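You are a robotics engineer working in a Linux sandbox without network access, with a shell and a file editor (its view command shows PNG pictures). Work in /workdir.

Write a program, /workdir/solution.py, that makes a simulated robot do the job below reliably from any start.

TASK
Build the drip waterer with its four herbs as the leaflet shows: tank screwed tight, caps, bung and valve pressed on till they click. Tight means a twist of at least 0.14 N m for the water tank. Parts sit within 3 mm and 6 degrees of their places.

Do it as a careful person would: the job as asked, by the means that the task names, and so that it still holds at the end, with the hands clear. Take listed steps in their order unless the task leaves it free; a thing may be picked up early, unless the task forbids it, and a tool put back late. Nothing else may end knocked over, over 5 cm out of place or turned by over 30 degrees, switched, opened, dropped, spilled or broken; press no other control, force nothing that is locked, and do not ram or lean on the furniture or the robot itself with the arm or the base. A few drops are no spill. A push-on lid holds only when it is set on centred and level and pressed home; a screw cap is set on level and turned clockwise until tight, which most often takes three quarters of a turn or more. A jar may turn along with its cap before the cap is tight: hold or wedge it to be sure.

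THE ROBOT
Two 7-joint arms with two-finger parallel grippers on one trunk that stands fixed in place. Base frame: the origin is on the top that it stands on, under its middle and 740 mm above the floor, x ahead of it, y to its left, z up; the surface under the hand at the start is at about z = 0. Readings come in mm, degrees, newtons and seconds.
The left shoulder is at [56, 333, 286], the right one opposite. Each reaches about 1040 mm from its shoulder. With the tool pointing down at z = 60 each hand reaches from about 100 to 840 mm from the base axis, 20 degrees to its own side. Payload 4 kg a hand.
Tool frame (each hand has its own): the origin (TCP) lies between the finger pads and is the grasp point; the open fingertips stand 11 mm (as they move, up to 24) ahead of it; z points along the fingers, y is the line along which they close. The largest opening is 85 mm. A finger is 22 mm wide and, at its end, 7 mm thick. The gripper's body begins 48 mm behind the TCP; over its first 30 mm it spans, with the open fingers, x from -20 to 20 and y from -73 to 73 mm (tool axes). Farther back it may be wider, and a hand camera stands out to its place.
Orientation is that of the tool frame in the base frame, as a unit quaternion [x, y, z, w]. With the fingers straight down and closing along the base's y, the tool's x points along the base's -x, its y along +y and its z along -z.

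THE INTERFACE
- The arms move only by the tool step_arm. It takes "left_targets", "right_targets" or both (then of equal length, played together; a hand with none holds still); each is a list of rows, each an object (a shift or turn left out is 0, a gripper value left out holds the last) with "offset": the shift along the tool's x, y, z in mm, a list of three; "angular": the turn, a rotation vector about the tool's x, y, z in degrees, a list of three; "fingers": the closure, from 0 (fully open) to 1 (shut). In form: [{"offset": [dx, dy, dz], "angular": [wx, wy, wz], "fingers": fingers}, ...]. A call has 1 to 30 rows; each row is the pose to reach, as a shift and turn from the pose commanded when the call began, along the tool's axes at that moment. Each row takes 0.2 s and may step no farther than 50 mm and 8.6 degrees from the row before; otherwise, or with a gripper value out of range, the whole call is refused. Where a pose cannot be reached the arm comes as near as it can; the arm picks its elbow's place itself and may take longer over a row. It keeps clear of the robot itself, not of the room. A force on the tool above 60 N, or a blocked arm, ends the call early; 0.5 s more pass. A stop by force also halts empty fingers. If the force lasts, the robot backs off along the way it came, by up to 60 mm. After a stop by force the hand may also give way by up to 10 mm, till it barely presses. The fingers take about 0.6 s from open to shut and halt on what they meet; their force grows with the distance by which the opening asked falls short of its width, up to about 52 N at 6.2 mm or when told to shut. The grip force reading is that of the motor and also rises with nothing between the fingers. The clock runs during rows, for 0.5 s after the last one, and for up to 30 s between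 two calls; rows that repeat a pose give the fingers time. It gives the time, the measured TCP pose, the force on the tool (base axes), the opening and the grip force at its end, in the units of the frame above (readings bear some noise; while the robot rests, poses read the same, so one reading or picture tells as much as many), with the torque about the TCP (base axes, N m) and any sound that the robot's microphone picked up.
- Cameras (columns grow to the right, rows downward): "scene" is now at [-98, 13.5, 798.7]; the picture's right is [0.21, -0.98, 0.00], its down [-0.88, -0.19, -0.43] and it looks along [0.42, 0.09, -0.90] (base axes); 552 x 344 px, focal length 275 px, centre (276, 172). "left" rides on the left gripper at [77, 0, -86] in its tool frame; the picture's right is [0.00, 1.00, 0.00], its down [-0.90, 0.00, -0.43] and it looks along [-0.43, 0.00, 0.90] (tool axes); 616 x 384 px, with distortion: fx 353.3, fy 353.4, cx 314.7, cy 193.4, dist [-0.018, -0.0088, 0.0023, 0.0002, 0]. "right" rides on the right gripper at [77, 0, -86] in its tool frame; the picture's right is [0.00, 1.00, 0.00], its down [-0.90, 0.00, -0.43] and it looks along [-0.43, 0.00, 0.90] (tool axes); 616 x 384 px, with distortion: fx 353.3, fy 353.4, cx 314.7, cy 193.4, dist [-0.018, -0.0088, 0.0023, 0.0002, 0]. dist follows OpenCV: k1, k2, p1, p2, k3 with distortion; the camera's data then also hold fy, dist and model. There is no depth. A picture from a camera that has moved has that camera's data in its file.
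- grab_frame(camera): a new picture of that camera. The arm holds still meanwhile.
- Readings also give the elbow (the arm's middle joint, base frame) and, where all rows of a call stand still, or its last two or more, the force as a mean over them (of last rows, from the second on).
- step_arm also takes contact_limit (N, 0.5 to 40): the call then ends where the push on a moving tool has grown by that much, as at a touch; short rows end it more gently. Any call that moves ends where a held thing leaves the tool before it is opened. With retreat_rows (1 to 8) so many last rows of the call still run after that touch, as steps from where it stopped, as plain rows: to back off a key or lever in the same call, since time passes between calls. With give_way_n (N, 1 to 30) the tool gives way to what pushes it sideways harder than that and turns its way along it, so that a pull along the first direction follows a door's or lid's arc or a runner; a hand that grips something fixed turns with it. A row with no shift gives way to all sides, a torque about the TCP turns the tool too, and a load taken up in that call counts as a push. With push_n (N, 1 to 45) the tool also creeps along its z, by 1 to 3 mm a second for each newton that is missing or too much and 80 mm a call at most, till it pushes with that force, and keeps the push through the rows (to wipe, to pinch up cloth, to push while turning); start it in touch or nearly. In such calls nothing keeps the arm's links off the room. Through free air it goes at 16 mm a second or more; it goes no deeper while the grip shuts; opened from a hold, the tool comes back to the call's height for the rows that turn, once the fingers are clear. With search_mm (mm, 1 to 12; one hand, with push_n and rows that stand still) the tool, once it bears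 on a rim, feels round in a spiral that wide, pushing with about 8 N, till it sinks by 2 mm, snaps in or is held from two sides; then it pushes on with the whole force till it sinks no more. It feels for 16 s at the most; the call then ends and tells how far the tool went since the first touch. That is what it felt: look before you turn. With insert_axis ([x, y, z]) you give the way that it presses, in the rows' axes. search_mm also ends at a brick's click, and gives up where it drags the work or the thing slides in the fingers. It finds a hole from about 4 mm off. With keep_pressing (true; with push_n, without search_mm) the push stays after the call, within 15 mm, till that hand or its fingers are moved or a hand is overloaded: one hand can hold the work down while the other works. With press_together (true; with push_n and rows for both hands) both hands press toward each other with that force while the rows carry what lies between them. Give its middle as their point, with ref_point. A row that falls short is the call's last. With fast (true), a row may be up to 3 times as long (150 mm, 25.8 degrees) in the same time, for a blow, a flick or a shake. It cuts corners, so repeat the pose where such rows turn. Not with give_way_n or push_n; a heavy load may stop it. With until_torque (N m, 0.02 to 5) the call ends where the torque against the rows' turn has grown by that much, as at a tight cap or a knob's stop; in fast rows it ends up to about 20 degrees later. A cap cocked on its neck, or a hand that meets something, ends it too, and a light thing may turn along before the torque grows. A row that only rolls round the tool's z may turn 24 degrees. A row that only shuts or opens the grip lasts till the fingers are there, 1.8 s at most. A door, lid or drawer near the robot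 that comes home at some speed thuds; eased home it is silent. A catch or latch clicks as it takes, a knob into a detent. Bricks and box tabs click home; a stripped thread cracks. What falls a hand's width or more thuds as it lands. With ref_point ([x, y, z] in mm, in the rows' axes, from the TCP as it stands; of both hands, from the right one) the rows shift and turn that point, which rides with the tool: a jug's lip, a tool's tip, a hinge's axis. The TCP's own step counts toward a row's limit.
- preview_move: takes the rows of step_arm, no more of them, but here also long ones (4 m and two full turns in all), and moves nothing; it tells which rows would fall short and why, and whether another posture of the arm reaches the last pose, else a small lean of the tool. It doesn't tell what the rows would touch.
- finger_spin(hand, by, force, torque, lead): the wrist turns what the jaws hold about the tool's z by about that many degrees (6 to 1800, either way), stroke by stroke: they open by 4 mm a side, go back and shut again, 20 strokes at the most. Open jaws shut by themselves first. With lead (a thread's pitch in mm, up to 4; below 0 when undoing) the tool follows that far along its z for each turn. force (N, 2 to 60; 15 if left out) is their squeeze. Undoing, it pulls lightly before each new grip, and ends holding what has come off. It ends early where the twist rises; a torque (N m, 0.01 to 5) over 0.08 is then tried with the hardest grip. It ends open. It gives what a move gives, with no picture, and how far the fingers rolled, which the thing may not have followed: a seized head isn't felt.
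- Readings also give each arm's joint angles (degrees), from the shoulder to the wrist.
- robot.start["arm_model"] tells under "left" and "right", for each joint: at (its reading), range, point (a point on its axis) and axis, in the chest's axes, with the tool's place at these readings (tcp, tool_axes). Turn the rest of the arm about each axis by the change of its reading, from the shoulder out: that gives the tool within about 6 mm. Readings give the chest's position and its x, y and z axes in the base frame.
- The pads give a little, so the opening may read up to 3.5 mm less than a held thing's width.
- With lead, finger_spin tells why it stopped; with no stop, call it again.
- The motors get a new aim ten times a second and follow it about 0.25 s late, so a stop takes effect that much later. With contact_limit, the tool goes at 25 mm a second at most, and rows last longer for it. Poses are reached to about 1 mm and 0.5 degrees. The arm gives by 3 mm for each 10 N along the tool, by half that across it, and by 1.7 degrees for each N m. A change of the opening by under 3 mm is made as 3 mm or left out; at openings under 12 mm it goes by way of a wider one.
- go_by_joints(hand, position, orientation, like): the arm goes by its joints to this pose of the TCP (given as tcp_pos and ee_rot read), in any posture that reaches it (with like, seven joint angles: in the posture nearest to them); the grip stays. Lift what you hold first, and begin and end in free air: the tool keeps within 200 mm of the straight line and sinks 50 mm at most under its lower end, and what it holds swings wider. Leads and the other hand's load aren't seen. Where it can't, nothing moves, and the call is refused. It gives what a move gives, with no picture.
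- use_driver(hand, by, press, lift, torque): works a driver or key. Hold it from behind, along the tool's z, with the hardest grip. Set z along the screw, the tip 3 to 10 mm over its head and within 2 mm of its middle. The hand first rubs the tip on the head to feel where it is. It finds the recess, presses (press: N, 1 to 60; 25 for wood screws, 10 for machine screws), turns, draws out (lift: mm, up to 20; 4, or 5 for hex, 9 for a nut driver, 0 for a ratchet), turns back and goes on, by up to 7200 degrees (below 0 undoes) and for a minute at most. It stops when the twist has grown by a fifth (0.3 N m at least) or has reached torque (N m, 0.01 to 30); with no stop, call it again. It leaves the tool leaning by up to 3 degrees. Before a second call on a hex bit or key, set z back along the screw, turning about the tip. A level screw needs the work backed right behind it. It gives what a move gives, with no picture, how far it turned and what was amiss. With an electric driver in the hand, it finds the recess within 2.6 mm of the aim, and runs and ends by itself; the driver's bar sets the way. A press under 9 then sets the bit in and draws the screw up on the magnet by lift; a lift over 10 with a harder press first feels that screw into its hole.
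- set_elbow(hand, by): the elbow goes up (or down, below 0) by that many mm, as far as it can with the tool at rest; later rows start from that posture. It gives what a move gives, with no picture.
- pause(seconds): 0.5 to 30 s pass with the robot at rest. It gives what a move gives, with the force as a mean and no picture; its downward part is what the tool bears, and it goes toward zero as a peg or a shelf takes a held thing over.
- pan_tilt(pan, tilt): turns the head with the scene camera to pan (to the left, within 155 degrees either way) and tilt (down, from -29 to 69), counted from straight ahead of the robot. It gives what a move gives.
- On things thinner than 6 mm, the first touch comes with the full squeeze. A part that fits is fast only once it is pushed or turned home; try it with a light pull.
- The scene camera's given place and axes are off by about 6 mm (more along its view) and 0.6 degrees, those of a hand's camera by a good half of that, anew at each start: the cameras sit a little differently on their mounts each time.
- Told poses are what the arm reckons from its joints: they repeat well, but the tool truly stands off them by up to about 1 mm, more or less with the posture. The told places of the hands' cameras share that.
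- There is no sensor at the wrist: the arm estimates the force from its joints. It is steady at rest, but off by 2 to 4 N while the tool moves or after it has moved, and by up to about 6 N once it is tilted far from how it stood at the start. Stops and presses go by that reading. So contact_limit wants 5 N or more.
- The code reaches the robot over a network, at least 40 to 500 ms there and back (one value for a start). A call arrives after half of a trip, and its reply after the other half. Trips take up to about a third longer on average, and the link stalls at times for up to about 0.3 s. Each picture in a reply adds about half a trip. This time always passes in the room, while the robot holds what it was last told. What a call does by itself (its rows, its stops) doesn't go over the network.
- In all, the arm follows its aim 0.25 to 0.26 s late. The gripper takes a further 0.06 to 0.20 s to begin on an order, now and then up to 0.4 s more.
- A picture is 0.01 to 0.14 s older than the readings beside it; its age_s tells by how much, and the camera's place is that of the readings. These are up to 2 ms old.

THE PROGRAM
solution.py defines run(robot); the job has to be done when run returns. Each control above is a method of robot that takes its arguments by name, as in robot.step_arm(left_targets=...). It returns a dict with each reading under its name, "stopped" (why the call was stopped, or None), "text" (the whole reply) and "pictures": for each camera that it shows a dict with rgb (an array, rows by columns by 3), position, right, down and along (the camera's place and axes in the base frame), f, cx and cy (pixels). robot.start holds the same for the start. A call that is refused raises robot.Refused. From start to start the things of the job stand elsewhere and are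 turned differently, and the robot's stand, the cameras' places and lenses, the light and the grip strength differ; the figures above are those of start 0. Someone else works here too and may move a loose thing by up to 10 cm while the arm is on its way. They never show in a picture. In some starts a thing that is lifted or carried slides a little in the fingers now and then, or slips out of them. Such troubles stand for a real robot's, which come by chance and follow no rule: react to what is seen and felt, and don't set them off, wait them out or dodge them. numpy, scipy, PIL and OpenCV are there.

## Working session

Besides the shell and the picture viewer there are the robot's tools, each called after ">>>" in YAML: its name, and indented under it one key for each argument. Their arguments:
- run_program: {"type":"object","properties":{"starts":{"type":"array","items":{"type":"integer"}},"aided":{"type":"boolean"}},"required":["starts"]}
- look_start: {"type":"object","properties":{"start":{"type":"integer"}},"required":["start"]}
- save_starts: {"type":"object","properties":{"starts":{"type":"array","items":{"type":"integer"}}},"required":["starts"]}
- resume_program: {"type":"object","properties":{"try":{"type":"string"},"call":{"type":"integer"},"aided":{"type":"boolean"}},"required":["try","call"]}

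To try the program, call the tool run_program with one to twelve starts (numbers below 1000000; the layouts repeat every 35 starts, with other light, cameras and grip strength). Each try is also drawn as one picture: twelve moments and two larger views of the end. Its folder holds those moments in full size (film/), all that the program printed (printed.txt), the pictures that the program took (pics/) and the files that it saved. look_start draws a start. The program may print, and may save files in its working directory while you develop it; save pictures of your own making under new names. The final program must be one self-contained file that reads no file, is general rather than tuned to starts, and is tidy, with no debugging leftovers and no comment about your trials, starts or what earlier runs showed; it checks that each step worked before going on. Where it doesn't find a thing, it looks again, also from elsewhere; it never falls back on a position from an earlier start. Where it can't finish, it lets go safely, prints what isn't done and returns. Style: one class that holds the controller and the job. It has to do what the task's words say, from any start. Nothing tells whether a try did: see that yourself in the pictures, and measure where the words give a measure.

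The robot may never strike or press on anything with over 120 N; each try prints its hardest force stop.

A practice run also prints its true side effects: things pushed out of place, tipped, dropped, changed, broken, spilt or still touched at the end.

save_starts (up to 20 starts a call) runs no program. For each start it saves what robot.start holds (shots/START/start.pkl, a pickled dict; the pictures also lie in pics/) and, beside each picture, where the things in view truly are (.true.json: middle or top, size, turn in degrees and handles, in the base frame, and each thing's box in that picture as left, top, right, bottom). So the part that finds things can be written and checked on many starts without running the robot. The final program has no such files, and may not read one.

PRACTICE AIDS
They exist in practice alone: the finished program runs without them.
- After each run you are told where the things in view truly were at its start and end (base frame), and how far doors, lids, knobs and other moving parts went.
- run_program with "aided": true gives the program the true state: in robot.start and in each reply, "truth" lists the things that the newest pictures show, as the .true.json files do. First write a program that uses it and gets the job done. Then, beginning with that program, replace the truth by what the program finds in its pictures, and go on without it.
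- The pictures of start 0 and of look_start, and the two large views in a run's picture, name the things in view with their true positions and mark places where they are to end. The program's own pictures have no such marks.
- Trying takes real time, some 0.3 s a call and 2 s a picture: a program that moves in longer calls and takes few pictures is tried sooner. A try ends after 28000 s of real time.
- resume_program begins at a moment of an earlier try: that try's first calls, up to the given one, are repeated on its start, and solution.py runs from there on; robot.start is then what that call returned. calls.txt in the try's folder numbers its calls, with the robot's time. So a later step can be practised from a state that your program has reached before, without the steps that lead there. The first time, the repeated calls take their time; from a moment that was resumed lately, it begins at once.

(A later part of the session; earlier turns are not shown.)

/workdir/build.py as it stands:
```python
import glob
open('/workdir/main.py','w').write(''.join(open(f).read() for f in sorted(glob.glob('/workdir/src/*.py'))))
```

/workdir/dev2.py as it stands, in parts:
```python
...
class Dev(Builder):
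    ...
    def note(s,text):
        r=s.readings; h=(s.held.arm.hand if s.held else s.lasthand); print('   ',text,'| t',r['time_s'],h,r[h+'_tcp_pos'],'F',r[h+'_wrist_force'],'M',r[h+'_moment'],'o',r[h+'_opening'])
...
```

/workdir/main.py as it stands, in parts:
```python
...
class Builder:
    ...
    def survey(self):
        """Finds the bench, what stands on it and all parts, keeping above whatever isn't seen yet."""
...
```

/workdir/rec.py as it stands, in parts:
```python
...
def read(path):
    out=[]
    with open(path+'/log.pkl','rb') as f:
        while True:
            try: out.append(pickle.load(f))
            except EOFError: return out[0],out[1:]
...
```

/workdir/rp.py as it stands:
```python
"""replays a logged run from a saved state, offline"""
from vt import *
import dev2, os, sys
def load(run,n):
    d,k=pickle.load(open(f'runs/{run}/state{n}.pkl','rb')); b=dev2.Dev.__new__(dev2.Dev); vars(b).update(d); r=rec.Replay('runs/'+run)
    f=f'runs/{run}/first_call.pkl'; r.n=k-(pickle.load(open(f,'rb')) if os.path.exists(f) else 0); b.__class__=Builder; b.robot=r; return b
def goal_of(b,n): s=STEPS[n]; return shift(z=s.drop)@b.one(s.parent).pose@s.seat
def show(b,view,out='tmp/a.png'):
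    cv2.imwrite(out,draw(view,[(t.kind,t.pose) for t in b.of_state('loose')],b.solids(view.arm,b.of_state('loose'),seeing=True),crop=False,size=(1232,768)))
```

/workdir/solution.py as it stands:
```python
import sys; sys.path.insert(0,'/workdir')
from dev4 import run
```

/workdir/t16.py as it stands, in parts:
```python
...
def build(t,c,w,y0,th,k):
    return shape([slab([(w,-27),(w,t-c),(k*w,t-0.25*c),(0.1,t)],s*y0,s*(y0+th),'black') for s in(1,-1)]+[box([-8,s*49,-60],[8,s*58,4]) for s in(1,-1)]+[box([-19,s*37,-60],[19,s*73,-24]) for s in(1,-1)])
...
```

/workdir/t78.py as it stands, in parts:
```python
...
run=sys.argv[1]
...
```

```bash
cd /workdir; cat src/f_find.py src/g_handle.py
```

```text
    # ---------------------------------------------------------------------- finding

    def update(self, thing, pose):
        """Gives a thing a new pose; what sits on it goes along."""
        for child in self.things:
            if child.parent is thing:
                self.update(child, pose @ inverse(thing.pose) @ child.pose)
        thing.pose = pose

    def fit(self, view, thing, spread, frame=None, reach=3.0):
        return align(view, self.solids(view.arm, [thing], seeing=True), thing.kind, thing.pose, spread, frame, reach)

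    def colours(self, view, past):
        """The evidence in a picture, where it shows this kit's bay past the given things."""
        solids = self.solids(view.arm, past, seeing=True)
        return evidence(view, open_pixels(view, solids, self.one("bench").pose))

    def find_fixture(self, kind, guess, distances, slack, swivel, past):
        """Finds a large thing within slack mm and swivel degrees of a guessed pose, looking past known things."""
        best, tools = None, []
        for _ in range(3):
            view = self.look_at(guess[:3, 3], distances, avoid=tools)
            if view:
                tools.append(self.tool(view.arm))
                maps, pose = self.colours(view, past), guess
                for room, turns in ((slack, range(-swivel, swivel + 1, 3)), (15, np.arange(-2, 2.1, 0.5))):
                    found = match(view, maps, kind, [pose @ turn(z=by) for by in turns], room, size=160)
                    pose = found.pose
                found.view = view
                best = found if best is None or found.quality > best.quality else best
                if found.quality > 0.5 and found.shown > 0.8:
                    break
        if best is None or best.quality < 0.25:
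            raise RuntimeError(f"the {kind} wasn't found")
        return best

    def find_base(self, centre):
        """Sweeps the bench outward from a point till the base shows, and gives its pose but for quarter turns."""
        for view in self.sweep(self.bay_cells(), centre, (520, 600)):
            maps = self.colours(view, self.of_state("loose"))
            for place in blobs(view, maps, "base", "plate")[:2]:
                found = recognise(view, maps, "base", *place[:2], 70)
                if found.shown > 0.7 and found.quality > 0.5:
                    return found.pose
        raise RuntimeError("the base wasn't found")

    def measure_base(self):
        """Measures the base from close by, and tells its sides apart by the drain hole."""
        base, tools, holes = self.one("base"), [], np.zeros(4)
        for _ in range(4):
            view = self.look_at(base.pose[:3, 3] + 25 * UP, (280, 340), avoid=tools)
            if view:
                tools.append(self.tool(view.arm))
                fit = self.fit(view, base, [8, 8, 0, 0, 0, 3], reach=12)
                if fit.support > 0.45:
                    base.pose, solids = fit.pose, self.solids(view.arm, [base], seeing=True)
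                    turns = [base.pose @ turn(z=by) for by in (0, 90, 180, 270)]
                    holes += [hollow(view, solids, pose @ DRAIN @ shift(z=28.5), 5.9) for pose in turns]
                    if np.diff(np.sort(holes))[-1] > 0.25:
                        base.pose = turns[np.argmax(holes)]
                        return
        raise RuntimeError("the base's drain wasn't found")

    def find_rack(self, guess):
        """Finds the rack, and with it the post that stands in it."""
        found = self.find_fixture("rack", guess, (400, 480), 110, 9, [self.one("rack")])
        rack = self.one("rack") or self.add("rack", found.pose, "fixed")
        self.update(rack, found.pose)
        if not self.one("post"):
            self.add("post", rack.pose @ POST_IN_RACK, "loose").parent = rack
        self.update(rack, self.fit(found.view, rack, [3, 3, 0, 0, 0, 1], reach=4).pose)

    def strays(self):
        """The known parts that lie on the bench."""
        return [thing for thing in self.of_state("loose") if not thing.parent]

    def remember(self, view, thing):
        thing.looks = [(view, self.solids(view.arm, [thing], seeing=True))] + [
            look for look in thing.looks if look[0] is not view][:2]

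    def spot(self, view, sure=None):
        """Brings the list of loose parts, but for a sure one, up to date with a picture; the better view counts."""
        known = [thing for thing in self.strays() if thing is not sure]
        maps, eye = self.colours(view, known), view.camera[:3, 3]
        known = [thing for thing in known if framed(view, project(view, middle(thing.kind, thing.pose)[None]), 0)[0]]
        for thing in known:
            seen = match(view, maps, thing.kind, [thing.pose], 0)
            thing.shown = seen.shown
            if 2.5 * seen.quality > seen.shown < 0.7:  # the bit that shows mustn't be taken for something else
                erase(view, maps, thing.kind, thing.pose)
        for found in sightings(view, maps, [(thing.kind, middle(thing.kind, thing.pose)) for thing in known]):
            body = gather([(found.pose, piece) for piece in SHAPES[found.kind].pieces])
            there = [thing for thing in self.strays()
                     if gaps(middle(thing.kind, thing.pose)[None, None], np.zeros(1), body).min() < 8]
            distance = np.linalg.norm(middle(found.kind, found.pose) - eye) / found.shown ** 3
            for thing in there:
                thing.shown = 0
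            if all(distance / found.quality < 1.2 * old.range / old.quality and old is not sure for old in there):
                same = next((thing for thing in there if thing.kind == found.kind), None)
                same = same or self.add(found.kind, found.pose, "loose")
                same.pose, same.range, same.quality = same_turn(same, found.pose), distance, found.quality
                self.forget(*(thing for thing in there if thing is not same))
                self.remember(view, same)
        self.forget(*(thing for thing in known if thing.shown > 0.8
                      and np.linalg.norm(thing.pose[:3, 3] - eye) < max(330, 0.9 * thing.range)
                      and self.fit(view, thing, [2, 2, 0, 0, 0, 3], reach=3).support < 0.7))

    def loose(self, kind):
        return [thing for thing in self.of_state("loose") if thing.kind == kind]

    def search(self, kind, centre):
        """Sweeps the bench outward from a point till a part of this kind shows."""
        for thing in self.strays():
            thing.range = 1000.0
        for distances in ((400, 480), (330, 380)):
            for view in self.sweep(self.bay_cells(), centre, distances):
                self.spot(view)
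                if self.loose(kind):
                    return
        raise RuntimeError(f"no {kind} was found")

    def survey(self):
        """Finds the bench, what stands on it and all parts, keeping above whatever isn't seen yet."""
        self.find_bench()
        bench = self.one("bench")
        tall, low = (self.add(kind, bench.pose, "unseen") for kind in ("tall things", "low things"))
        for arm in self.arms.values():
            self.glide(arm, shift(z=max(0, 370 - self.tool(arm)[2, 3])) @ self.tool(arm), opening=85)
        leaflet = self.find_fixture("leaflet", bench.pose @ LEAFLET_ON_BENCH, (540, 620), 110, 9, []).pose
        self.add("leaflet", leaflet, "fixed")
        self.forget(tall)
        self.find_rack(bench.pose @ RACK_ON_BENCH)
        low.pose = shift(z=-80) @ bench.pose
        self.add("base", self.find_base(leaflet[:3, 3] - [240, 30, 0]), "fixed")
        self.measure_base()
        for view in self.sweep(self.bay_cells(), self.one("base").pose[:3, 3], (430, 520)):
            self.spot(view)
            if all(sum(part.quality > 0.6 for part in self.loose(kind)) >= SHAPES[kind].count for kind in SHAPES):
                break
        self.forget(low)

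    def confirm(self, view, thing):
        """Measures a loose part from close by; tells whether it is still there."""
        if thing.parent:
            fit = self.fit(view, thing, [1.5, 1.5, 0, 0, 0, 0.3], reach=4)
            if fit.support > SEEN:
                thing.pose = fit.pose
            elif thing.parent.kind == "rack":
                self.find_rack(thing.parent.pose)
            else:
                self.forget(thing)
            return fit.support > SEEN
        self.remember(view, thing)
        maps = self.colours(view, self.strays())
        fit = settle(thing.looks, maps, thing.kind, thing.pose)
        if fit.support > 0.75 and thing.kind != "tank":  # a tank's long sides fit anywhere along them
            thing.pose, thing.range = same_turn(thing, fit.pose), np.linalg.norm((fit.pose - view.camera)[:3, 3])
            self.spot(view, thing)
            return True
        self.spot(view)
        if any(thing is each for each in self.things):
            fit = settle(thing.looks, maps, thing.kind, thing.pose)
            if fit.support > 0.4:
                thing.pose = same_turn(thing, fit.pose)
                return True
            self.forget(thing)
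        return False

    def inspect(self, thing):
        """Goes to a part and measures it anew; tells whether it is still there."""
        view = self.look_at(middle(thing.kind, thing.pose), (240, 300))
        return not view or self.confirm(view, thing)

    # --------------------------------------------------------------------- handling

    def descents(self, arm, width, ends, rise, solids, slant=False):
        """Postures for coming down to any of the tool poses round a part, with the opening to use."""
        found = None
        for opening, extra in ((width + 15, 0), (width + 7, 6)):
            hands = self.hand_balls(opening), self.hand_balls(width)
            more = self.options(arm, withdrawn(ends, rise, slant), ends, hands, solids)
            if more:
                more.cost, more.opening = more.cost + extra, np.full(len(more.cost), opening)
                found = join([found, more])
            if found and found.cost.min() < 6:
                break
        return found

    def plan(self, arm, thing, goal, seated, now=False):
        """Ways for an arm to pick a part up such that it can then set it down at the goal."""
        kind, pose, solids = thing.kind, thing.pose, self.solids(arm, [thing], now=now)
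        form, slants, ways = SHAPES[kind], [], []
        for lean, roll in itertools.product([0] if seated and kind == "tank" else range(-165, 181, 15), (0, 15, 30)):
            froms, tos = spun(kind, pose, lean, roll), spun(kind, goal, lean, roll if goal is pose else 0)
            if len(froms) and len(tos):
                tilt = max(angle((poses[0] @ pointing(0, lean))[:3, 2], -UP) for poses in (froms, tos))
                if tilt < angle(pose[:3, 2], goal[:3, 2]) + (47 if seated else 65):
                    blind = 22 * seated * np.exp(-((lean + 52) / 28) ** 2)  # the fingers would hide the seat
                    slants.append((tilt / 3 + roll + blind, lean, froms, tos))
        for grasp in form.grasps[:1 if seated else None]:
            for cost, lean, froms, tos in sorted(slants, key=lambda each: each[0]):
                if any(way.cost.min() < cost + 8 for way in ways):
                    break
                high = seated or kind == "cross"  # held any lower, the cross's arms wedge on the fingers
                floors = [above_bench(froms[0]), (UP, form.reach) if high else above_bench(tos[0])]
                grip, share = hold(kind, grasp, lean, floors)
                picks = share > 0.3 and self.descents(arm, grasp[2], froms @ grip, HOVER, solids, not thing.parent)
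                places = picks and self.descents(arm, grasp[2], tos @ grip, 50, solids)
                if places:
                    onward = (self.duration(picks.joints, places.joints) + places.cost).min(1)
                    picks.cost += cost + onward + 25 * (1 - share)
                    picks.spins, picks.grips = inverse(pose) @ froms[picks.index], np.tile(grip, (len(onward), 1, 1))
                    picks.widths = np.full(len(onward), grasp[2])
                    ways.append(picks)
            if ways:
                break
        return join(ways)

    def reach(self, arm, ways):
        if not ways:
            return None
        ways.cost += self.duration(self.joints(arm), ways.joints)[0]
        return self.travel(arm, ways)

    def pick(self, arm, thing, goal, seated):
        """Looks at a part from close by and lifts it; tells whether it is then in the hand."""
        self.engage(arm)
        ways = self.plan(arm, thing, goal, seated, now=True)
        if ways:
            ways.cost += 5 * thing.misses[arm.hand] * self.random.random(len(ways.cost))
        best = self.reach(arm, ways)
        thing.misses[arm.hand] += PATIENCE if best is None else 1
        if best is None:
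            return False
        width = ways.widths[best]
        if self.opening(arm) < width + 25:
            self.set_fingers(arm, 85)
        hover, view = self.tool(arm), self.picture(arm)
        if not self.confirm(view, thing):
            return False
        end = thing.pose @ ways.spins[best] @ ways.grips[best]
        high, lower, low = (withdrawn(end, HOVER - way, not thing.parent) for way in (0, 10, 20))
        off = untwist(inverse(hover) @ high)
        room = self.hand_gaps(end[None], self.hand_balls(ways.opening[best]), self.solids(arm, [thing]))
        if np.linalg.norm(off[:3]) > 20 or np.linalg.norm(off[3:]) > 12 or room.min() < -0.5:
            return False
        self.glide(arm, lower, low, opening=ways.opening[best])
        if not self.glide(arm, end, pace=15, contact_limit=8)["stopped"] or self.tool(arm)[2, 3] < end[2, 3] + 1.5:
            self.set_fingers(arm, width - SHAPES[thing.kind].squeeze)
            if abs(self.opening(arm) - width + 0.5) < 2.2:
                rest = untwist(inverse(self.tool(arm)) @ end) * [1, 0, 1, 0, 1, 0]
                self.held = Record(arm=arm, thing=thing, width=width, grip=twist(rest) @ inverse(ways.grips[best]))
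                thing.state, thing.parent, thing.looks = "held", None, []
            else:
                self.set_fingers(arm, ways.opening[best])
        self.glide(arm, high, pace=15)
        return bool(self.held)

    def carry(self, goal, rise, onto=None, across=np.zeros(3)):
        """Brings the held part to rise above the goal; tells the part's turn there and how far to open.

        It is best if the thing that it goes onto is in sight, and if the jaws are square to across.
        """
        arm, thing, grip = self.held.arm, self.held.thing, self.held.grip
        self.engage(arm)
        poses = spun(thing.kind, goal, np.degrees(np.arctan2(grip[2, 0], -grip[2, 2])))
        ways = self.descents(arm, self.held.width, poses @ inverse(grip), rise, self.solids(arm))
        if ways and onto:
            points = apply(onto.pose, SHAPES[onto.kind].points[::5])
            shown = in_sight(shift(z=rise) @ poses @ inverse(grip), points, self.held.width)
            ways.cost += (20 * np.abs(poses[:, :3, 1] @ across) + 20 * np.exp(-shown / 0.1))[ways.index]
        best = self.reach(arm, ways)
        return None if best is None else (inverse(goal) @ poses[ways.index[best]], ways.opening[best])

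    def fit_held(self, view, grip, spread):
        """Fits the held part, starting from a pose in the tool."""
        tool, thing = self.tool(self.held.arm), self.held.thing
        thing.pose = tool @ grip
        return self.fit(view, thing, spread, tool @ shift(z=fingertip(self.held.width) - 12))

    def measure_held(self, view):
        """Measures how the part lies in the fingers; tells whether it has slid, which has to fit clearly better."""
        held, tool = self.held, self.tool(self.held.arm)
        stayed = self.fit_held(view, held.grip, [0.8, 0.8, 0.5, 0.3, 0.6, 0.3])
        starts = [shift(z=z) for z in range(-8, 13, 4)] + [shift(x=x) for x in (-8, -4, 4, 8)]
        fits = [self.fit_held(view, start @ held.grip, [3, 0.8, 3, 0.3, 4, 0.3]) for start in starts]
        pads = inverse(tool @ shift(z=fingertip(held.width) - 12))
        slides = np.array([untwist(pads @ fit.pose @ inverse(pads @ tool @ held.grip)) for fit in fits])
        scores = [fit.support for fit in fits] - 0.015 * np.linalg.norm(slides * np.repeat([1, 0.7], 3), axis=1)
        slid = stayed.support < 0.72 and max(scores) > max(stayed.support + 0.05, 0.4)
        if slid or stayed.support > 0.48:
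            held.grip = inverse(tool) @ (fits[np.argmax(scores)] if slid else stayed).pose
        held.thing.pose = tool @ held.grip
        return slid

    def let_go(self, arm, opening, rise):
        self.held = None
        self.set_fingers(arm, opening)
        self.glide(arm, shift(z=rise) @ self.tool(arm), pace=12)

    def put_down(self, toward, *chosen):
        """Sets the held part on the bench: at a chosen pose, or else at a clearing, if need be on its end."""
        arm, thing = self.held.arm, self.held.thing
        spare = (self.clearings(thing, toward, tilts) for tilts in (SHAPES[thing.kind].lays, [0]))
        for goal in itertools.chain(chosen, *spare):
            there = self.carry(goal, 50)
            if there:
                self.measure_held(self.picture(arm))
                end = goal @ there[0] @ inverse(self.held.grip)
                self.glide(arm, shift(z=10) @ end, shift(z=-1) @ end, pace=10, contact_limit=5)
                thing.pose, thing.state, thing.range = goal, "loose", 1000.0
                self.let_go(arm, there[1], HOVER)
                return
        raise RuntimeError(f"there is no place to put the {thing.kind} down")
```

```bash
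cd /workdir; cat src/h_job.py
```

```text
    # --------------------------------------------------------------------- fetching

    def choose(self, things, goal, seated):
        """The cheapest pair of an arm and one of the parts for a move to the goal, with its cost; or None."""
        pairs = []
        for thing, arm in itertools.product(things, sorted(self.arms.values(), key=self.handover)):
            extra = self.handover(arm) + 8 * max(0, thing.misses[arm.hand] - 1)
            extra += 200 * (seated and any(arm.hand in amiss for amiss in self.amiss))
            if thing.misses[arm.hand] < PATIENCE and all(cost > extra + 15 for cost, _, _ in pairs):
                ways = self.plan(arm, thing, goal, seated)
                if ways:
                    pairs.append((ways.cost.min() + extra + 30 * (1 - thing.quality), arm, thing))
        return min(pairs, key=lambda pair: pair[0], default=None)

    def room_at(self, places, thing):
        """How much room a hand would have round a part at these places on the bench."""
        bench = self.one("bench")
        above = gaps(places[:, None] + 200 * UP, np.zeros(1), self.solids(without=[thing], now=False)).min(1)
        beside = gaps(places[:, None] + 30 * UP, np.zeros(1), self.solids(without=[thing, bench], now=False)).min(1)
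        inside = apply(inverse(bench.pose), places)[:, :2]
        return np.min([above - 60, beside, np.minimum(inside - BAY[0], BAY[1] - inside).min(1)], axis=0)

    def clearings(self, thing, goal, tilts):
        """Yields poses with these tilts at roomy places for a part on its way to the goal, the handiest first."""
        cells = self.bay_cells(25)
        scores = np.minimum(self.room_at(cells, thing), 90) - cdist(cells, [goal[:3, 3], thing.pose[:3, 3]]).sum(1) / 20
        for _ in range(12):
            place = cells[np.argmax(scores)]
            scores[np.linalg.norm(cells - place, axis=1) < 90] = -np.inf
            for tilt in tilts:
                for heading in range(0, 360 if tilt else 1, 90):
                    yield resting(thing.kind, tilt, heading, *place[:2])

    def onward(self, thing, pose, goal):
        """What it would cost to bring a part from this pose to the goal, if need be by standing it up."""
        start, misses = thing.pose, thing.misses
        thing.pose, thing.misses = pose, dict.fromkeys(HANDS, 0)
        way, extra = self.choose([thing], goal, True), 0
        if not way and pose[2, 2] < 0.9 and 0 in SHAPES[thing.kind].lays:
            way, extra = self.choose([thing], resting(thing.kind, 0, 0, *middle(thing.kind, pose)[:2]), False), 60
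        thing.pose, thing.misses = start, misses
        return way[0] + extra if way else 1000

    def grippable(self, thing):
        return any(thing.misses[arm.hand] < PATIENCE and self.plan(arm, thing, thing.pose, False)
                   for arm in self.arms.values())

    def relay(self, thing, goal=None):
        """Moves or turns a part on the bench, such that it can then go to the goal; tells if there is a way."""
        plans, toward = [], thing.pose if goal is None else goal
        for pose in self.clearings(thing, toward, SHAPES[thing.kind].lays) if self.grippable(thing) else []:
            there = self.choose([thing], pose, False)
            if there:
                plans.append((there[0] + (0 if goal is None else self.onward(thing, pose, goal)), there[1], pose))
            costs = sorted(plan[0] for plan in plans if plan[0] < 1000)
            if len(costs) > 3 or (costs and costs[0] < 70):
                break
        if plans:
            _, arm, pose = min(plans, key=lambda plan: plan[0])
            if self.pick(arm, thing, pose, False):
                self.put_down(toward, pose)
                thing.misses = dict.fromkeys(HANDS, 0)
        return bool(plans)

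    def make_room(self, thing):
        """Frees a part that can't be gripped, by a push or by moving a neighbour; tells if there is a way."""
        def apart(other):
            return np.linalg.norm((middle(other.kind, other.pose) - middle(thing.kind, thing.pose))[:2])

        neighbours = sorted((other for other in self.strays() if 0 < apart(other) < 110), key=apart)
        return (not thing.parent and self.nudge(thing)) or any(self.relay(other) for other in neighbours)

    def shoves(self, thing, way):
        """Poses of the shut hand, with its tips on the bench, from which it can push a part along a way."""
        hand, centre = self.hand_balls(0), middle(thing.kind, thing.pose) * [1, 1, 0]
        tools = np.array([turn(z=a) @ turn(y=tilt) @ pointing(yaw, 0) for a, tilt in [(0, 0)] + list(
            itertools.product(range(0, 360, 45), (20, 38, 55))) for yaw in range(0, 360, 90)])
        tips = apply(tools, grid([-PAD_HALF, PAD_HALF], [-7, 7], [fingertip(0)]))
        tools[:, :3, 3] = centre - tips.mean(1) * [1, 1, 0] + (1.5 - tips[..., 2:].min(1)) * UP
        tools = np.vstack([shift(*aside * np.cross(UP, unit(way))) @ tools for aside in (0, 9, -9)])
        body = gather([(thing.pose, piece) for piece in SHAPES[thing.kind].pieces])
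        behind = np.arange(len(tools))
        while len(behind):
            tools[behind, :3, 3] -= 2.5 * unit(way)
            behind = behind[self.hand_gaps(tools[behind], hand, body).min(1) < 3]
        solids = self.solids(without=[thing], now=False)
        for move in (0 * way, 0.3 * way, 0.6 * way, way, way + 50 * UP):
            tools = tools[self.hand_gaps(shift(*move) @ tools, hand, solids).min(1) > 1] if len(tools) else tools
        return tools

    def nudge(self, thing):
        """Pushes a part that can't be gripped a little way toward more room; tells if there is a way."""
        ways, hand = 60 * unit(circle(1, 0, 24)), self.hand_balls(0)
        centre, (inner, radii) = middle(thing.kind, thing.pose), balls(SHAPES[thing.kind].pieces)
        passed = apply(thing.pose, inner) + np.linspace(0, ways, 5).reshape(-1, 1, 3)
        free = gaps(passed, radii, self.solids(without=[thing, self.one("bench")], now=False)).min(1).reshape(5, -1)
        scores = self.room_at(centre * [1, 1, 0] + 1.5 * ways, thing) + 10 * self.random.random(len(ways))
        for way in ways[[k for k in np.argsort(-scores) if free[1:, k].min() > min(free[0, k], 3) - 1.5][:12]]:
            tools = self.shoves(thing, way)
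            for arm in sorted(self.arms.values(), key=self.handover) if len(tools) else []:
                solids = self.solids(arm, now=False)
                found = self.options(arm, withdrawn(tools, HOVER), tools, (hand, hand), solids)
                if found:
                    last, good = self.follow(arm, found.joints, shift(*way) @ tools[found.index], 6)
                    found.cost += angle(tools[found.index, :3, 2], -UP) / 4
                    found.cost[~good | (self.arm_gaps(arm, last, solids) < 12)] = np.inf
                if found and np.isfinite(found.cost.min()):
                    self.engage(arm)
                    self.set_fingers(arm, 0)
                    best = self.reach(arm, found)
                    if best is not None:
                        self.shove(arm, thing, tools[found.index[best]], way)
                        return True
        return False

    def shove(self, arm, thing, start, way):
        """Comes down behind a part, pushes it along, and looks where it has got to."""
        hover = self.tool(arm)
        self.glide(arm, withdrawn(start, 25), pace=20)
        if not self.glide(arm, start, pace=5, contact_limit=6)["stopped"] or self.tool(arm)[2, 3] < start[2, 3] + 2:
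            self.glide(arm, shift(*way + UP) @ self.tool(arm), pace=5, contact_limit=10)
            thing.pose = shift(*0.8 * (self.tool(arm) - start)[:3, 3] * [1, 1, 0]) @ thing.pose
        self.glide(arm, shift(*-5 * unit(way)) @ self.tool(arm), withdrawn(self.tool(arm), 40), hover, pace=15)
        thing.range, thing.misses, thing.looks = 1000.0, dict.fromkeys(HANDS, 0), []
        self.inspect(thing)

    def fetch(self, kind, goal):
        """Gets a part of this kind into a hand, held such that it can go to the goal."""
        centre = goal[:3, 3]
        for _ in range(12):
            if not self.loose(kind):
                self.search(kind, centre * [1, 1, 0])
            things = [thing for thing in self.loose(kind) if thing.parent] or self.loose(kind)
            best = self.choose(things, goal, True)
            thing = best[2] if best else things[self.random.integers(len(things))]
            centre = thing.pose[:3, 3]
            if best:
                if self.pick(best[1], thing, goal, True):
                    return
            elif thing.range > 340 and not thing.parent:
                self.inspect(thing)
                thing.range = min(thing.range, 340)
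            elif not self.relay(thing, goal) and not self.make_room(thing):
                thing.misses = dict.fromkeys(HANDS, 0)
                raise RuntimeError(f"the {kind} is out of reach")
        raise RuntimeError(f"no {kind} could be picked up")

    # ---------------------------------------------------------------------- fitting

    def push(self, arm, force, move=np.zeros(6), **extra):
        """Presses straight down, while the tool makes a move that is given in the base's axes."""
        axes = self.tool(arm)[:3, :3]
        rows = [{"offset": list(share * move[:3] @ axes), "angular": list(share * move[3:] @ axes)}
                for share in (0.25, 0.5, 0.75, 1, 1, 1)]
        return self.command("step_arm", **{arm.hand + "_targets": rows}, push_n=force, insert_axis=list(-axes[2]),
                            **extra)

    def locate(self, view, thing):
        """Measures a piece of the waterer anew, by what bears it if it is hidden; None if it isn't where it was.

        The cross and what it bears can rock on the post; that tilt is in the pose given, but isn't kept.
        """
        frame, rock = shift(*middle(thing.kind, thing.pose)), {"base": 0, "cross": 1.2}.get(thing.kind, 0.4)
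        if thing.kind != "post":
            fit = self.fit(view, thing, [2, 2, 0.7, rock, rock, 0.7 * SHAPES[thing.kind].square], frame, reach=4)
            if fit.support > SEEN:
                self.update(thing, frame @ twist(fit.change * [1, 1, 0, 0, 0, 1]) @ inverse(frame) @ thing.pose)
                return fit.pose
        seen = self.locate(view, thing.parent) if thing.parent else None
        return None if seen is None else seen @ inverse(thing.parent.pose) @ thing.pose

    def insert(self, step, parent, spin):
        """Lowers the held part into its seat; tells what was amiss, if anything."""
        arm, thing = self.held.arm, self.held.thing
        firm = step.parent != "cross" or step.fixing == "screw"

        def left():
            return thing.pose[2, 3] - (parent.pose @ step.seat)[2, 3]

        for attempt, aside in enumerate((0, 0, 2.5, -2.5)):
            view = self.picture(arm)
            if self.measure_held(view) and SHAPES[thing.kind].size < 30 and "has slid" not in self.amiss:
                return "has slid"
            seen = self.locate(view, parent)
            if seen is None and "finds no seat" not in self.amiss:
                return "finds no seat"
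            end = (parent.pose if seen is None else seen) @ step.seat @ spin @ inverse(self.held.grip)
            end = shift(*aside * np.cross(UP, end[:3, 1])) @ end
            self.glide(arm, shift(z=step.depth + 4) @ end, pace=10)
            self.glide(arm, shift(z=step.drop - 1.5) @ end, pace=3, contact_limit=6)
            self.note(f"left {left():.1f}")
            if firm and left() > 1.5:
                self.push(arm, 12, **({"search_mm": 3} if attempt and left() > step.entry + 1 else {}))
                self.note(f"pushed, left {left():.1f}")
            if left() < step.entry:
                return None
            self.glide(arm, shift(z=step.depth + 20) @ end, pace=4)
        return "doesn't go in"

    def press(self, arm, forces, tip):
        """Pushes harder and harder till a snap has been heard, then eases off.

        tip: the level direction in which the seat tips under the push, or zeros; the hand tips along.
        """
        move = np.r_[6 * tip, 11 * np.cross(UP, tip)]
        self.push(arm, 12, move)
        for force in forces:
            if "snap" not in self.heard:
                self.push(arm, force)
                self.note(f"pressed {force}")
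        self.push(arm, 6, -move)
        self.note("eased")

    def press_on_top(self, arm, thing, tip):
        """Presses a part home with the shut fingertips."""
        tool, top = self.tool(arm), apply(thing.pose, UP[None] * SHAPES[thing.kind].points.max(0))[0]
        low = np.clip(-5 * tool[2, 0], -1, 1) * PAD_HALF
        end = shift(*top - apply(tool, np.array([[low, 0, fingertip(0)]]))[0]) @ tool
        self.glide(arm, shift(z=12) @ end, pace=10, opening=0)
        self.glide(arm, shift(z=-6) @ end, pace=3, contact_limit=6)
        self.press(arm, (25, 35, 45, 45), tip)
        self.glide(arm, shift(z=15) @ end, tool, pace=10)

    def screw(self, arm):
        """Turns the held part; tells whether it has got tight.  If it jams at once, it is undone again."""
        self.held, rolled, tight = None, 0, False
        while not tight and rolled < 3600:
            reply = self.command("finger_spin", hand=arm.hand, by=900, force=20, torque=TIGHT, lead=PITCH)
            rolled, tight = rolled + max(reply["fingers rolled"], 30), "torque asked" in (reply["stopped"] or "")
        self.note(f"spun {rolled}")
        if tight and rolled < 270:
            self.command("finger_spin", hand=arm.hand, by=-rolled - 90, force=20, lead=-PITCH)
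        return tight and rolled >= 270

    def sits(self, arm, thing):
        """Tells whether a part shows in its seat, from here or else from two more places."""
        view, tools = self.picture(arm), []
        for _ in range(3):
            if view:
                fit = self.fit(view, thing, [1.5, 1.5, 3, 1.5, 1.5, 0.5 * SHAPES[thing.kind].square], reach=5)
                if fit.support > SEEN:
                    return True
                tools.append(self.tool(view.arm))
            view = self.look_at(middle(thing.kind, thing.pose), (220, 280), avoid=tools)
        return False

    def install(self, step):
        """Carries out one step of the leaflet."""
        parent = self.one(step.parent)
        goal = shift(z=step.drop) @ parent.pose @ step.seat
        if not self.held:
            self.fetch(step.kind, goal)
        arm, thing = self.held.arm, self.held.thing
        tip = unit((goal - parent.pose)[:3, 3] * [1, 1, 0]) * (step.kind == "cap")
        there = self.carry(goal, step.depth - step.drop + 20, parent, tip)
        self.heard, fast, amiss = "", not step.fixing, None
        try:
            amiss = self.insert(step, parent, there[0]) if there else f"can't get there in the {arm.hand} hand"
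            if not amiss and step.fixing == "press":
                self.press(arm, (20, 27, 34, 40, 45), tip)
            elif not amiss and step.fixing == "screw":
                fast = self.screw(arm)
        except RuntimeError:
            if self.held:
                raise
            self.things.append(thing)  # it has left the fingers over its seat, and may have got there
            self.fumbled = None
        if amiss:
            self.amiss.append(amiss)
            if amiss != "finds no seat":
                self.put_down(goal)
            if amiss == "finds no seat" or self.amiss.count("doesn't go in") == 2:
                self.find_again(arm)
            raise RuntimeError(f"the {thing.kind} {amiss}")
        thing.pose, thing.parent, thing.state = parent.pose @ step.seat @ there[0], parent, "seated"
        self.let_go(arm, there[1], 60)
        if not self.sits(arm, thing):
            self.forget(thing)
            raise RuntimeError(f"the {thing.kind} isn't in its seat")
        if step.fixing == "press":
            if "snap" not in self.heard:
                self.press_on_top(arm, thing, tip)
            fast = "snap" in self.heard
        if not fast:
            thing.state, thing.misses = "loose", dict.fromkeys(HANDS, 0)
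            raise RuntimeError(f"the {thing.kind} isn't fast in its seat")

    def find_again(self, arm):
        """Finds the waterer, as far as it is built, after it may have been moved."""
        base, built = self.one("base"), self.of_state("seated")
        self.glide(arm, shift(z=60) @ self.tool(arm))
        SHAPES["waterer"] = shape([moved(piece, inverse(base.pose) @ thing.pose)
                                   for thing in [base] + built for piece in SHAPES[thing.kind].pieces])
        self.update(base, self.find_fixture("waterer", base.pose, (540, 620), 130, 45, [base] + built).pose)
        tools = []
        for spread, reach in (([8, 8, 0, 0, 0, 3], 10), ([2, 2, 0, 0, 0, 0.7], 4)):
            view = self.look_at(base.pose[:3, 3] + 25 * UP, (320, 400, 480), avoid=tools)
            if view:
                tools.append(self.tool(view.arm))
                fit = self.fit(view, base, spread, reach=reach)
                if fit.support > SEEN:
                    self.update(base, fit.pose)

    def find_dropped(self):
        """Takes the hand away from where a part slipped out of it, and looks at the bench there."""
        arm, self.fumbled = self.fumbled, None
        tool = self.tool(arm)
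        self.glide(arm, withdrawn(tool, 60), contact_limit=10)
        self.set_fingers(arm, 85)
        view = self.look_at(tool[:3, 3] * [1, 1, 0], (380, 460))
        if view:
            self.spot(view)

    def achieve(self, step):
        """Tries a step till it is done."""
        self.amiss = []
        for _ in range(8):
            try:
                if self.fumbled:
                    self.find_dropped()
                return self.install(step)
            except RuntimeError as trouble:
                print(f"Trying again, as {trouble}.")
        raise RuntimeError(f"the {step.kind} couldn't be fitted")

    def finish(self):
        """Puts down what is still held and takes both hands away."""
        if self.held:
            self.put_down(self.held.thing.pose)
        for arm in self.arms.values():
            if not arm.parked:
                self.park(arm)

    def work(self, steps):
        steps = list(steps)
        try:
            if not self.things:
                self.survey()
            while steps:
                self.achieve(steps[0])
                del steps[0]
        except (RuntimeError, self.robot.Refused) as trouble:
            print(f"Stopped, as {trouble}. Not fitted: {', '.join(step.kind for step in steps)}.")
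        try:
            self.finish()
        except (RuntimeError, self.robot.Refused) as trouble:
            print(f"The hands aren't put away, as {trouble}.")
        return not steps


def run(robot):
    Builder(robot).work(STEPS)
```

```bash
cd /workdir; cat dev2.py; cat t78.py t77.py; cat ed.py lg.sh; ls runs | tail -30; df -h /workdir | tail -1
```

```text
"""dev harness: logs estimates against truth, saves states for resuming"""
from main import *
import main, pickle, os, sys, time, traceback
from rec import Rec
np.set_printoptions(precision=1,suppress=True,linewidth=220)
NAMES={'waterer base':'base','square post':'post','pipe cross':'cross','potted herb':'herb','dripper':'dripper','tank strainer':'strainer','tank lid':'lid','dripper cap':'cap','water tank':'tank','drain bung':'bung','air valve':'valve'}
def truth_list(r):
    T=r.get('truth') or []
    return T['things'] if isinstance(T,dict) else T
class Dev(Builder):
    truth={}
    def picture(s,arm=None):
        v=Builder.picture(s,arm); s.truth={'truth':s.robot.last.get('truth')}; v.n=s.robot.n; return v
    def true(s,kind,near):
        T=[t for t in truth_list(s.truth) if NAMES.get(t['name'])==kind]
        return min(T,key=lambda t:np.linalg.norm(np.array(t['centre'])-near)) if T else None
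    def fit(s,view,thing,spread,frame=None,reach=3.0):
        f=Builder.fit(s,view,thing,spread,frame,reach); who=sys._getframe(1).f_code.co_name
        c=middle(thing.kind,f.pose); t=s.true(thing.kind,c)
        pickle.dump(Record(n=view.n,who=who,kind=thing.kind,state=thing.state,pose=thing.pose,spread=spread,frame=frame,reach=reach,fit=f,solids=s.solids(view.arm,[thing],seeing=True),camera=view.camera,hand=view.arm.hand,tool=s.tool(view.arm),opening=s.opening(view.arm),true=t),FF); FF.flush()
        if who!='fit_held' or spread[0]<1: print(f'  [{view.n}] {who} {thing.kind} sup {f.support:.2f} n {f.count} ch',f.change,'at',c,'err',t and (c-t['centre']),t and (t['yaw'],t['tilt']))
        return f
    def measure_held(s,view):
        g=s.held.grip; r=Builder.measure_held(s,view); th=s.held.thing; c=middle(th.kind,th.pose); t=s.true(th.kind,c)
        print(f'  [{view.n}] held {th.kind}','SLID' if r else 'slide',untwist(s.held.grip@inverse(g)),'err',t and (c-t['centre']),t and t['tilt']); return r
    def note(s,text):
        r=s.readings; h=(s.held.arm.hand if s.held else s.lasthand); print('   ',text,'| t',r['time_s'],h,r[h+'_tcp_pos'],'F',r[h+'_wrist_force'],'M',r[h+'_moment'],'o',r[h+'_opening'])
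    def pick(s,arm,thing,goal,seated):
        s.lastkind=thing.kind; print('  pick',arm.hand,thing.kind,middle(thing.kind,thing.pose),'seated' if seated else ('to',goal[:3,3],goal[:3,2])); r=Builder.pick(s,arm,thing,goal,seated)
        print('   picked',r,'o',s.opening(arm),'tilt %.0f'%angle(s.tool(arm)[:3,2],-UP)); return r
    def find_bench(b):
        Builder.find_bench(b); b.command('pan_tilt',pan=0,tilt=-29); b.robot.grab_frame(camera='scene')
    def search(b,kind,centre):
        b.searches=getattr(b,'searches',0)+1; print('  search',kind,centre)
        try: Builder.search(b,kind,centre)
        except RuntimeError as e: raise KeyError(str(e))
    def survey(b):
        Builder.survey(b); print('things',[(t.kind,round(float(t.quality),2)) for t in b.things if t.quality<0.6],len(b.things),'bench',b.one('bench').pose[:2,3]-b.one('post').pose[:2,3])
    def shove(s,arm,t,st,way): print(f'  nudge {t.kind} {arm.hand} {middle(t.kind,t.pose)[:2].round()} by {way[:2].round()} tool {st[:3,2].round(1)}'); return Builder.shove(s,arm,t,st,way)
    def engage(s,arm):
        s.lasthand=arm.hand; return Builder.engage(s,arm)
    def install(s,step):
        n=next(k for k,x in enumerate(STEPS) if x is step)
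        print('==',n,step.kind,'call',s.robot.n,'t',s.readings['time_s'],'cpu %.0f'%time.process_time())
        if not os.path.exists(f'state{n}.pkl'):
            d={k:v for k,v in vars(s).items() if k not in('robot','truth')}; d['readings']={k:v for k,v in s.readings.items() if k!='pictures'}
            keep=[t.looks for t in s.things]
            for t in s.things: t.looks=[]
            pickle.dump((d,s.robot.n),open(f'state{n}.pkl','wb'))
            for t,l in zip(s.things,keep): t.looks=l
        s.reached=n; return Builder.install(s,step)
    def find_dropped(s):
        kind=s.lastkind; print('  DROP',kind,'tool',s.tool(s.fumbled)[:3,3],'call',s.robot.n,'dt %.1f'%(s.readings['time_s']-s.lifted)); at=s.tool(s.fumbled)[:3,3]*[1,1,0]
        Builder.find_dropped(s); t=s.true(kind,at); print('  DROP lies',t and (t['centre'],t['tilt']),'base',s.one('base').pose[:2,3]); s.drops=getattr(s,'drops',[])+[(kind,t and (t['centre'][2],t['tilt']))]
    def set_fingers(s,arm,opening):
        r=Builder.set_fingers(s,arm,opening)
        if sys._getframe(1).f_code.co_name=='pick': s.lifted=s.readings['time_s']
        return r
    def verdict(b):
        p=b.one('base').pose[:3,3]; b.command('pan_tilt',pan=float(np.degrees(np.arctan2(p[1],p[0]+120))),tilt=55); T=truth_list(b.robot.grab_frame(camera='scene'))
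        b.command('pan_tilt',pan=0,tilt=-29); [b.robot.grab_frame(camera=c) for c in ('scene','left','right')]
        base=[t for t in T if NAMES.get(t['name'])=='base']
        if not base: return 'no truth'
        B=shift(*base[0]['centre'][:2])@turn(z=base[0]['yaw']); Z=dict(bung=31,herb=58,post=91,cross=169,dripper=168,cap=189,tank=228,strainer=276,lid=299,valve=317); bad=[]; worst=0
        for t in T:
            k=NAMES.get(t['name'])
            if k in Z:
                c=apply(inverse(B),np.array([t['centre']]))[0]; r=np.abs(c[:2])-58*(k in('herb','dripper','cap')) if k!='bung' else np.array([np.linalg.norm(c[:2])-78,0])
                e=np.linalg.norm(np.r_[r,c[2]-Z[k]]); worst=max(worst,e)
                if e>2.9 or t['tilt']>4: bad.append((k,np.r_[r,c[2]-Z[k]].round(1).tolist(),t['tilt']))
                if k=='cross': bad.append(('turn',round((t['yaw']-base[0]['yaw']+45)%90-45)))
        return f'{len(T)} worst {worst:.1f} {bad}'
def run(robot,resume=None,last=99):
    global FF
    FF=open('fits.pkl','wb'); out=sys.stdout; sys.stdout=open('log.txt','w',buffering=1); ok=False; b=Dev.__new__(Dev); b.reached=-1; err=''
    try:
        if resume:
            d,n=pickle.load(open(f'/workdir/runs/{resume[0]}/state{resume[1]}.pkl','rb')); b.amiss=[]; b.fumbled=None; vars(b).update(d); [vars(t).setdefault('looks',[]) for t in b.things]; b.robot=Rec(robot); b.robot.n=b.robot.n0=n; first=resume[1]
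            pickle.dump(n,open('first_call.pkl','wb'))
        else:
            b.__init__(Rec(robot)); first=0
        ok=b.work(STEPS[first:last]); err=b.verdict() if ok else ''
    except Exception as e:
        traceback.print_exc(file=sys.stdout); err=repr(e)[:200]
    sys.stdout=out; print('ok' if ok else 'FAILED',b.reached,err,getattr(b,'drops',''))
from rp import *
from t77 import frames
run=sys.argv[1]
class B(Builder):
    def find_bench(b):
        Builder.find_bench(b); b.command('pan_tilt',pan=0,tilt=-29); b.robot.grab_frame(camera='scene')
    def find_fixture(b,kind,guess,*a):
        f=Builder.find_fixture(b,kind,guess,*a); print(kind,'guess',guess[:2,3],'found',f.pose[:2,3],untwist(f.pose)[5],f.quality,f.shown,b.robot.n)
        im=(255*(f.view.rgb[:,:,::-1]/255.)**0.8).astype('uint8').copy()
        for p in SHAPES[kind].pieces: cv2.polylines(im,[cv2.convexHull(project(f.view,apply(f.pose,p.points)).astype(np.int32))],True,(0,255,255) if p.colour else (255,0,0))
        ims.append(im); ims.append(cv2.cvtColor(np.uint8(127+127*b.colours(f.view,[])['paper']),cv2.COLOR_GRAY2BGR)); raise KeyError
ims=[]
for run in sys.argv[1:]:
    b=B(rec.Replay('runs/'+run))
    try: b.survey()
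    except KeyError: pass
mont(ims,'tmp/a.png',2)
import rec, dev2, numpy as np, cv2, pickle
from mont import mont
def frames(run):
    with open(f'runs/{run}/log.pkl','rb') as f:
        pickle.load(f); n=0
        while True:
            try: name,k,r=pickle.load(f)
            except EOFError: return
            n+=1
            if name=='grab_frame' and k['camera']!='scene': yield n,r['pictures'][k['camera']],dev2.truth_list(r)
def pic(p,t): 
    im=(255*(p['rgb'][:,:,::-1]/255.)**0.8).astype('uint8').copy(); cv2.putText(im,t,(3,16),0,0.6,(0,255,255),2); return im
if __name__=='__main__':
    last=None; ims=[]
    for n,p,T in frames('036_start0'):
        L=[(t['centre'],t['tilt']) for t in T if 'lid' in t['name']]
        if L and (L!=last or 350<n<420): print(n,L); last=L; im=pic(p,str(n)); ims.append(im) if n>350 else 0
    ims=ims[-2:]
    for run in ('036_start0','036_start2','036_start15','036_start18'):
        F=[(n,p) for n,p,T in frames(run) if any('post' in t['name'] and t['tilt']>60 for t in T)]
        ims+=[pic(p,f'{run} {n}') for n,p in F[:1]]
    mont(ims,'tmp/a.png',2)
def sub(path, old, new):
    path='/workdir/'+path; s=open(path).read(); assert s.count(old)==1,(path,old,s.count(old)); open(path,'w').write(s.replace(old,new))
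def between(path, a, b, new):
    path='/workdir/'+path; s=open(path).read(); i=s.index(a); j=s.index(b,i) if b else len(s); open(path,'w').write(s[:i]+new+s[j:])
#!/bin/bash
# lg.sh run from to
awk -v a="$2" -v b="$3" '/^== /{n=$2} n>=a&&n<=b' runs/$1/log.txt | grep -v "the force on the tool changed by as much" | sed -E 's/ M \[[^]]*\]//; s/  +/ /g; s/\[ /[/g' | cut -c1-${4:-150}
033_start19
033_start5
033_start8
034_start12
034_start19
034_start36
034_start37
034_start38
034_start39
034_start41
034_start42
034_start44
034_start5
035_start10
035_start13
035_start15
035_start18
035_start20
035_start21
035_start22
035_start37
035_start41
035_start44
036_start0
036_start15
036_start18
036_start2
037_start15
037_start18
037_start2
/dev/vda        252G  8.6G   73G  11% /
```

```bash
cd /workdir; cat > final.py <<'E'
import re, subprocess
subprocess.run(['python3','/workdir/build.py'])
s=open('/workdir/main.py').read()
s=re.sub(r'\n *self\.note\(.*\)(?=\n)','',s)
s=s.replace("""            if not self.things:
                self.survey()
""","""            self.survey()
""").replace("        return not steps\n","")
assert 'note(' not in s and max(map(len,s.split('\n')))<=120
compile(s,'s','exec'); open('/workdir/solution.py','w').write(s); print(len(s.split('\n')),'lines')
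E
python3 final.py; cat rec.py; cat rp.py; OMP_NUM_THREADS=1 python3 t78.py 036_start0 036_start2 035_start41 035_start22
```

```text
1774 lines
"""records all calls and replies for offline replay"""
import pickle, time
class Rec:
    def __init__(s,robot,verbose=False):
        s._r=robot; s.start=robot.start; s.Refused=robot.Refused; s._f=open('log.pkl','wb'); pickle.dump(robot.start,s._f); s.n=0; s.verbose=verbose
    def __getattr__(s,name):
        def call(**k):
            s.n+=1
            try: r=getattr(s._r,name)(**k)
            except s.Refused as e:
                pickle.dump((name,k,str(e)),s._f); s._f.flush(); print('   REFUSED',name,str(e)[:200]); raise
            pickle.dump((name,k,r),s._f); s._f.flush(); s.last=r
            std=('left joints','right joints','time_s','left_','right_','chest','head')
            if name!='grab_frame':
                for l in r['text'].split('\n'):
                    if l and not l.startswith(std): print(f'   [{s.n}]',l[:260])
            return r
        return call
def read(path):
    out=[]
    with open(path+'/log.pkl','rb') as f:
        while True:
            try: out.append(pickle.load(f))
            except EOFError: return out[0],out[1:]
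class Replay:
    class Refused(Exception): pass
    class End(BaseException): pass
    def __init__(s,path): s.start,s.L=read(path); s.n=0
    def __getattr__(s,name):
        def call(**k):
            if s.n>=len(s.L) or s.L[s.n][0]!=name: raise s.End(f'{s.n} {name}')
            r=s.L[s.n][2]; s.n+=1
            if isinstance(r,str): raise s.Refused(r)
            return r
        return call
"""replays a logged run from a saved state, offline"""
from vt import *
import dev2, os, sys
def load(run,n):
    d,k=pickle.load(open(f'runs/{run}/state{n}.pkl','rb')); b=dev2.Dev.__new__(dev2.Dev); vars(b).update(d); r=rec.Replay('runs/'+run)
    f=f'runs/{run}/first_call.pkl'; r.n=k-(pickle.load(open(f,'rb')) if os.path.exists(f) else 0); b.__class__=Builder; b.robot=r; return b
def goal_of(b,n): s=STEPS[n]; return shift(z=s.drop)@b.one(s.parent).pose@s.seat
def show(b,view,out='tmp/a.png'):
    cv2.imwrite(out,draw(view,[(t.kind,t.pose) for t in b.of_state('loose')],b.solids(view.arm,b.of_state('loose'),seeing=True),crop=False,size=(1232,768)))
leaflet guess [508. 182.] found [530.7 200.1] -2.0000000000000004 0.46350408 0.9671208 22
leaflet guess [508.  72.] found [632.3  11.7] 4.0 0.42316017 0.97017044 22
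leaflet guess [ 508. -318.] found [ 520.6 -343.3] -0.5 0.52191436 0.9655172 20
leaflet guess [ 518. -318.] found [ 517.7 -279.9] -3.0000000000000004 0.5401274 0.95245904 23
```

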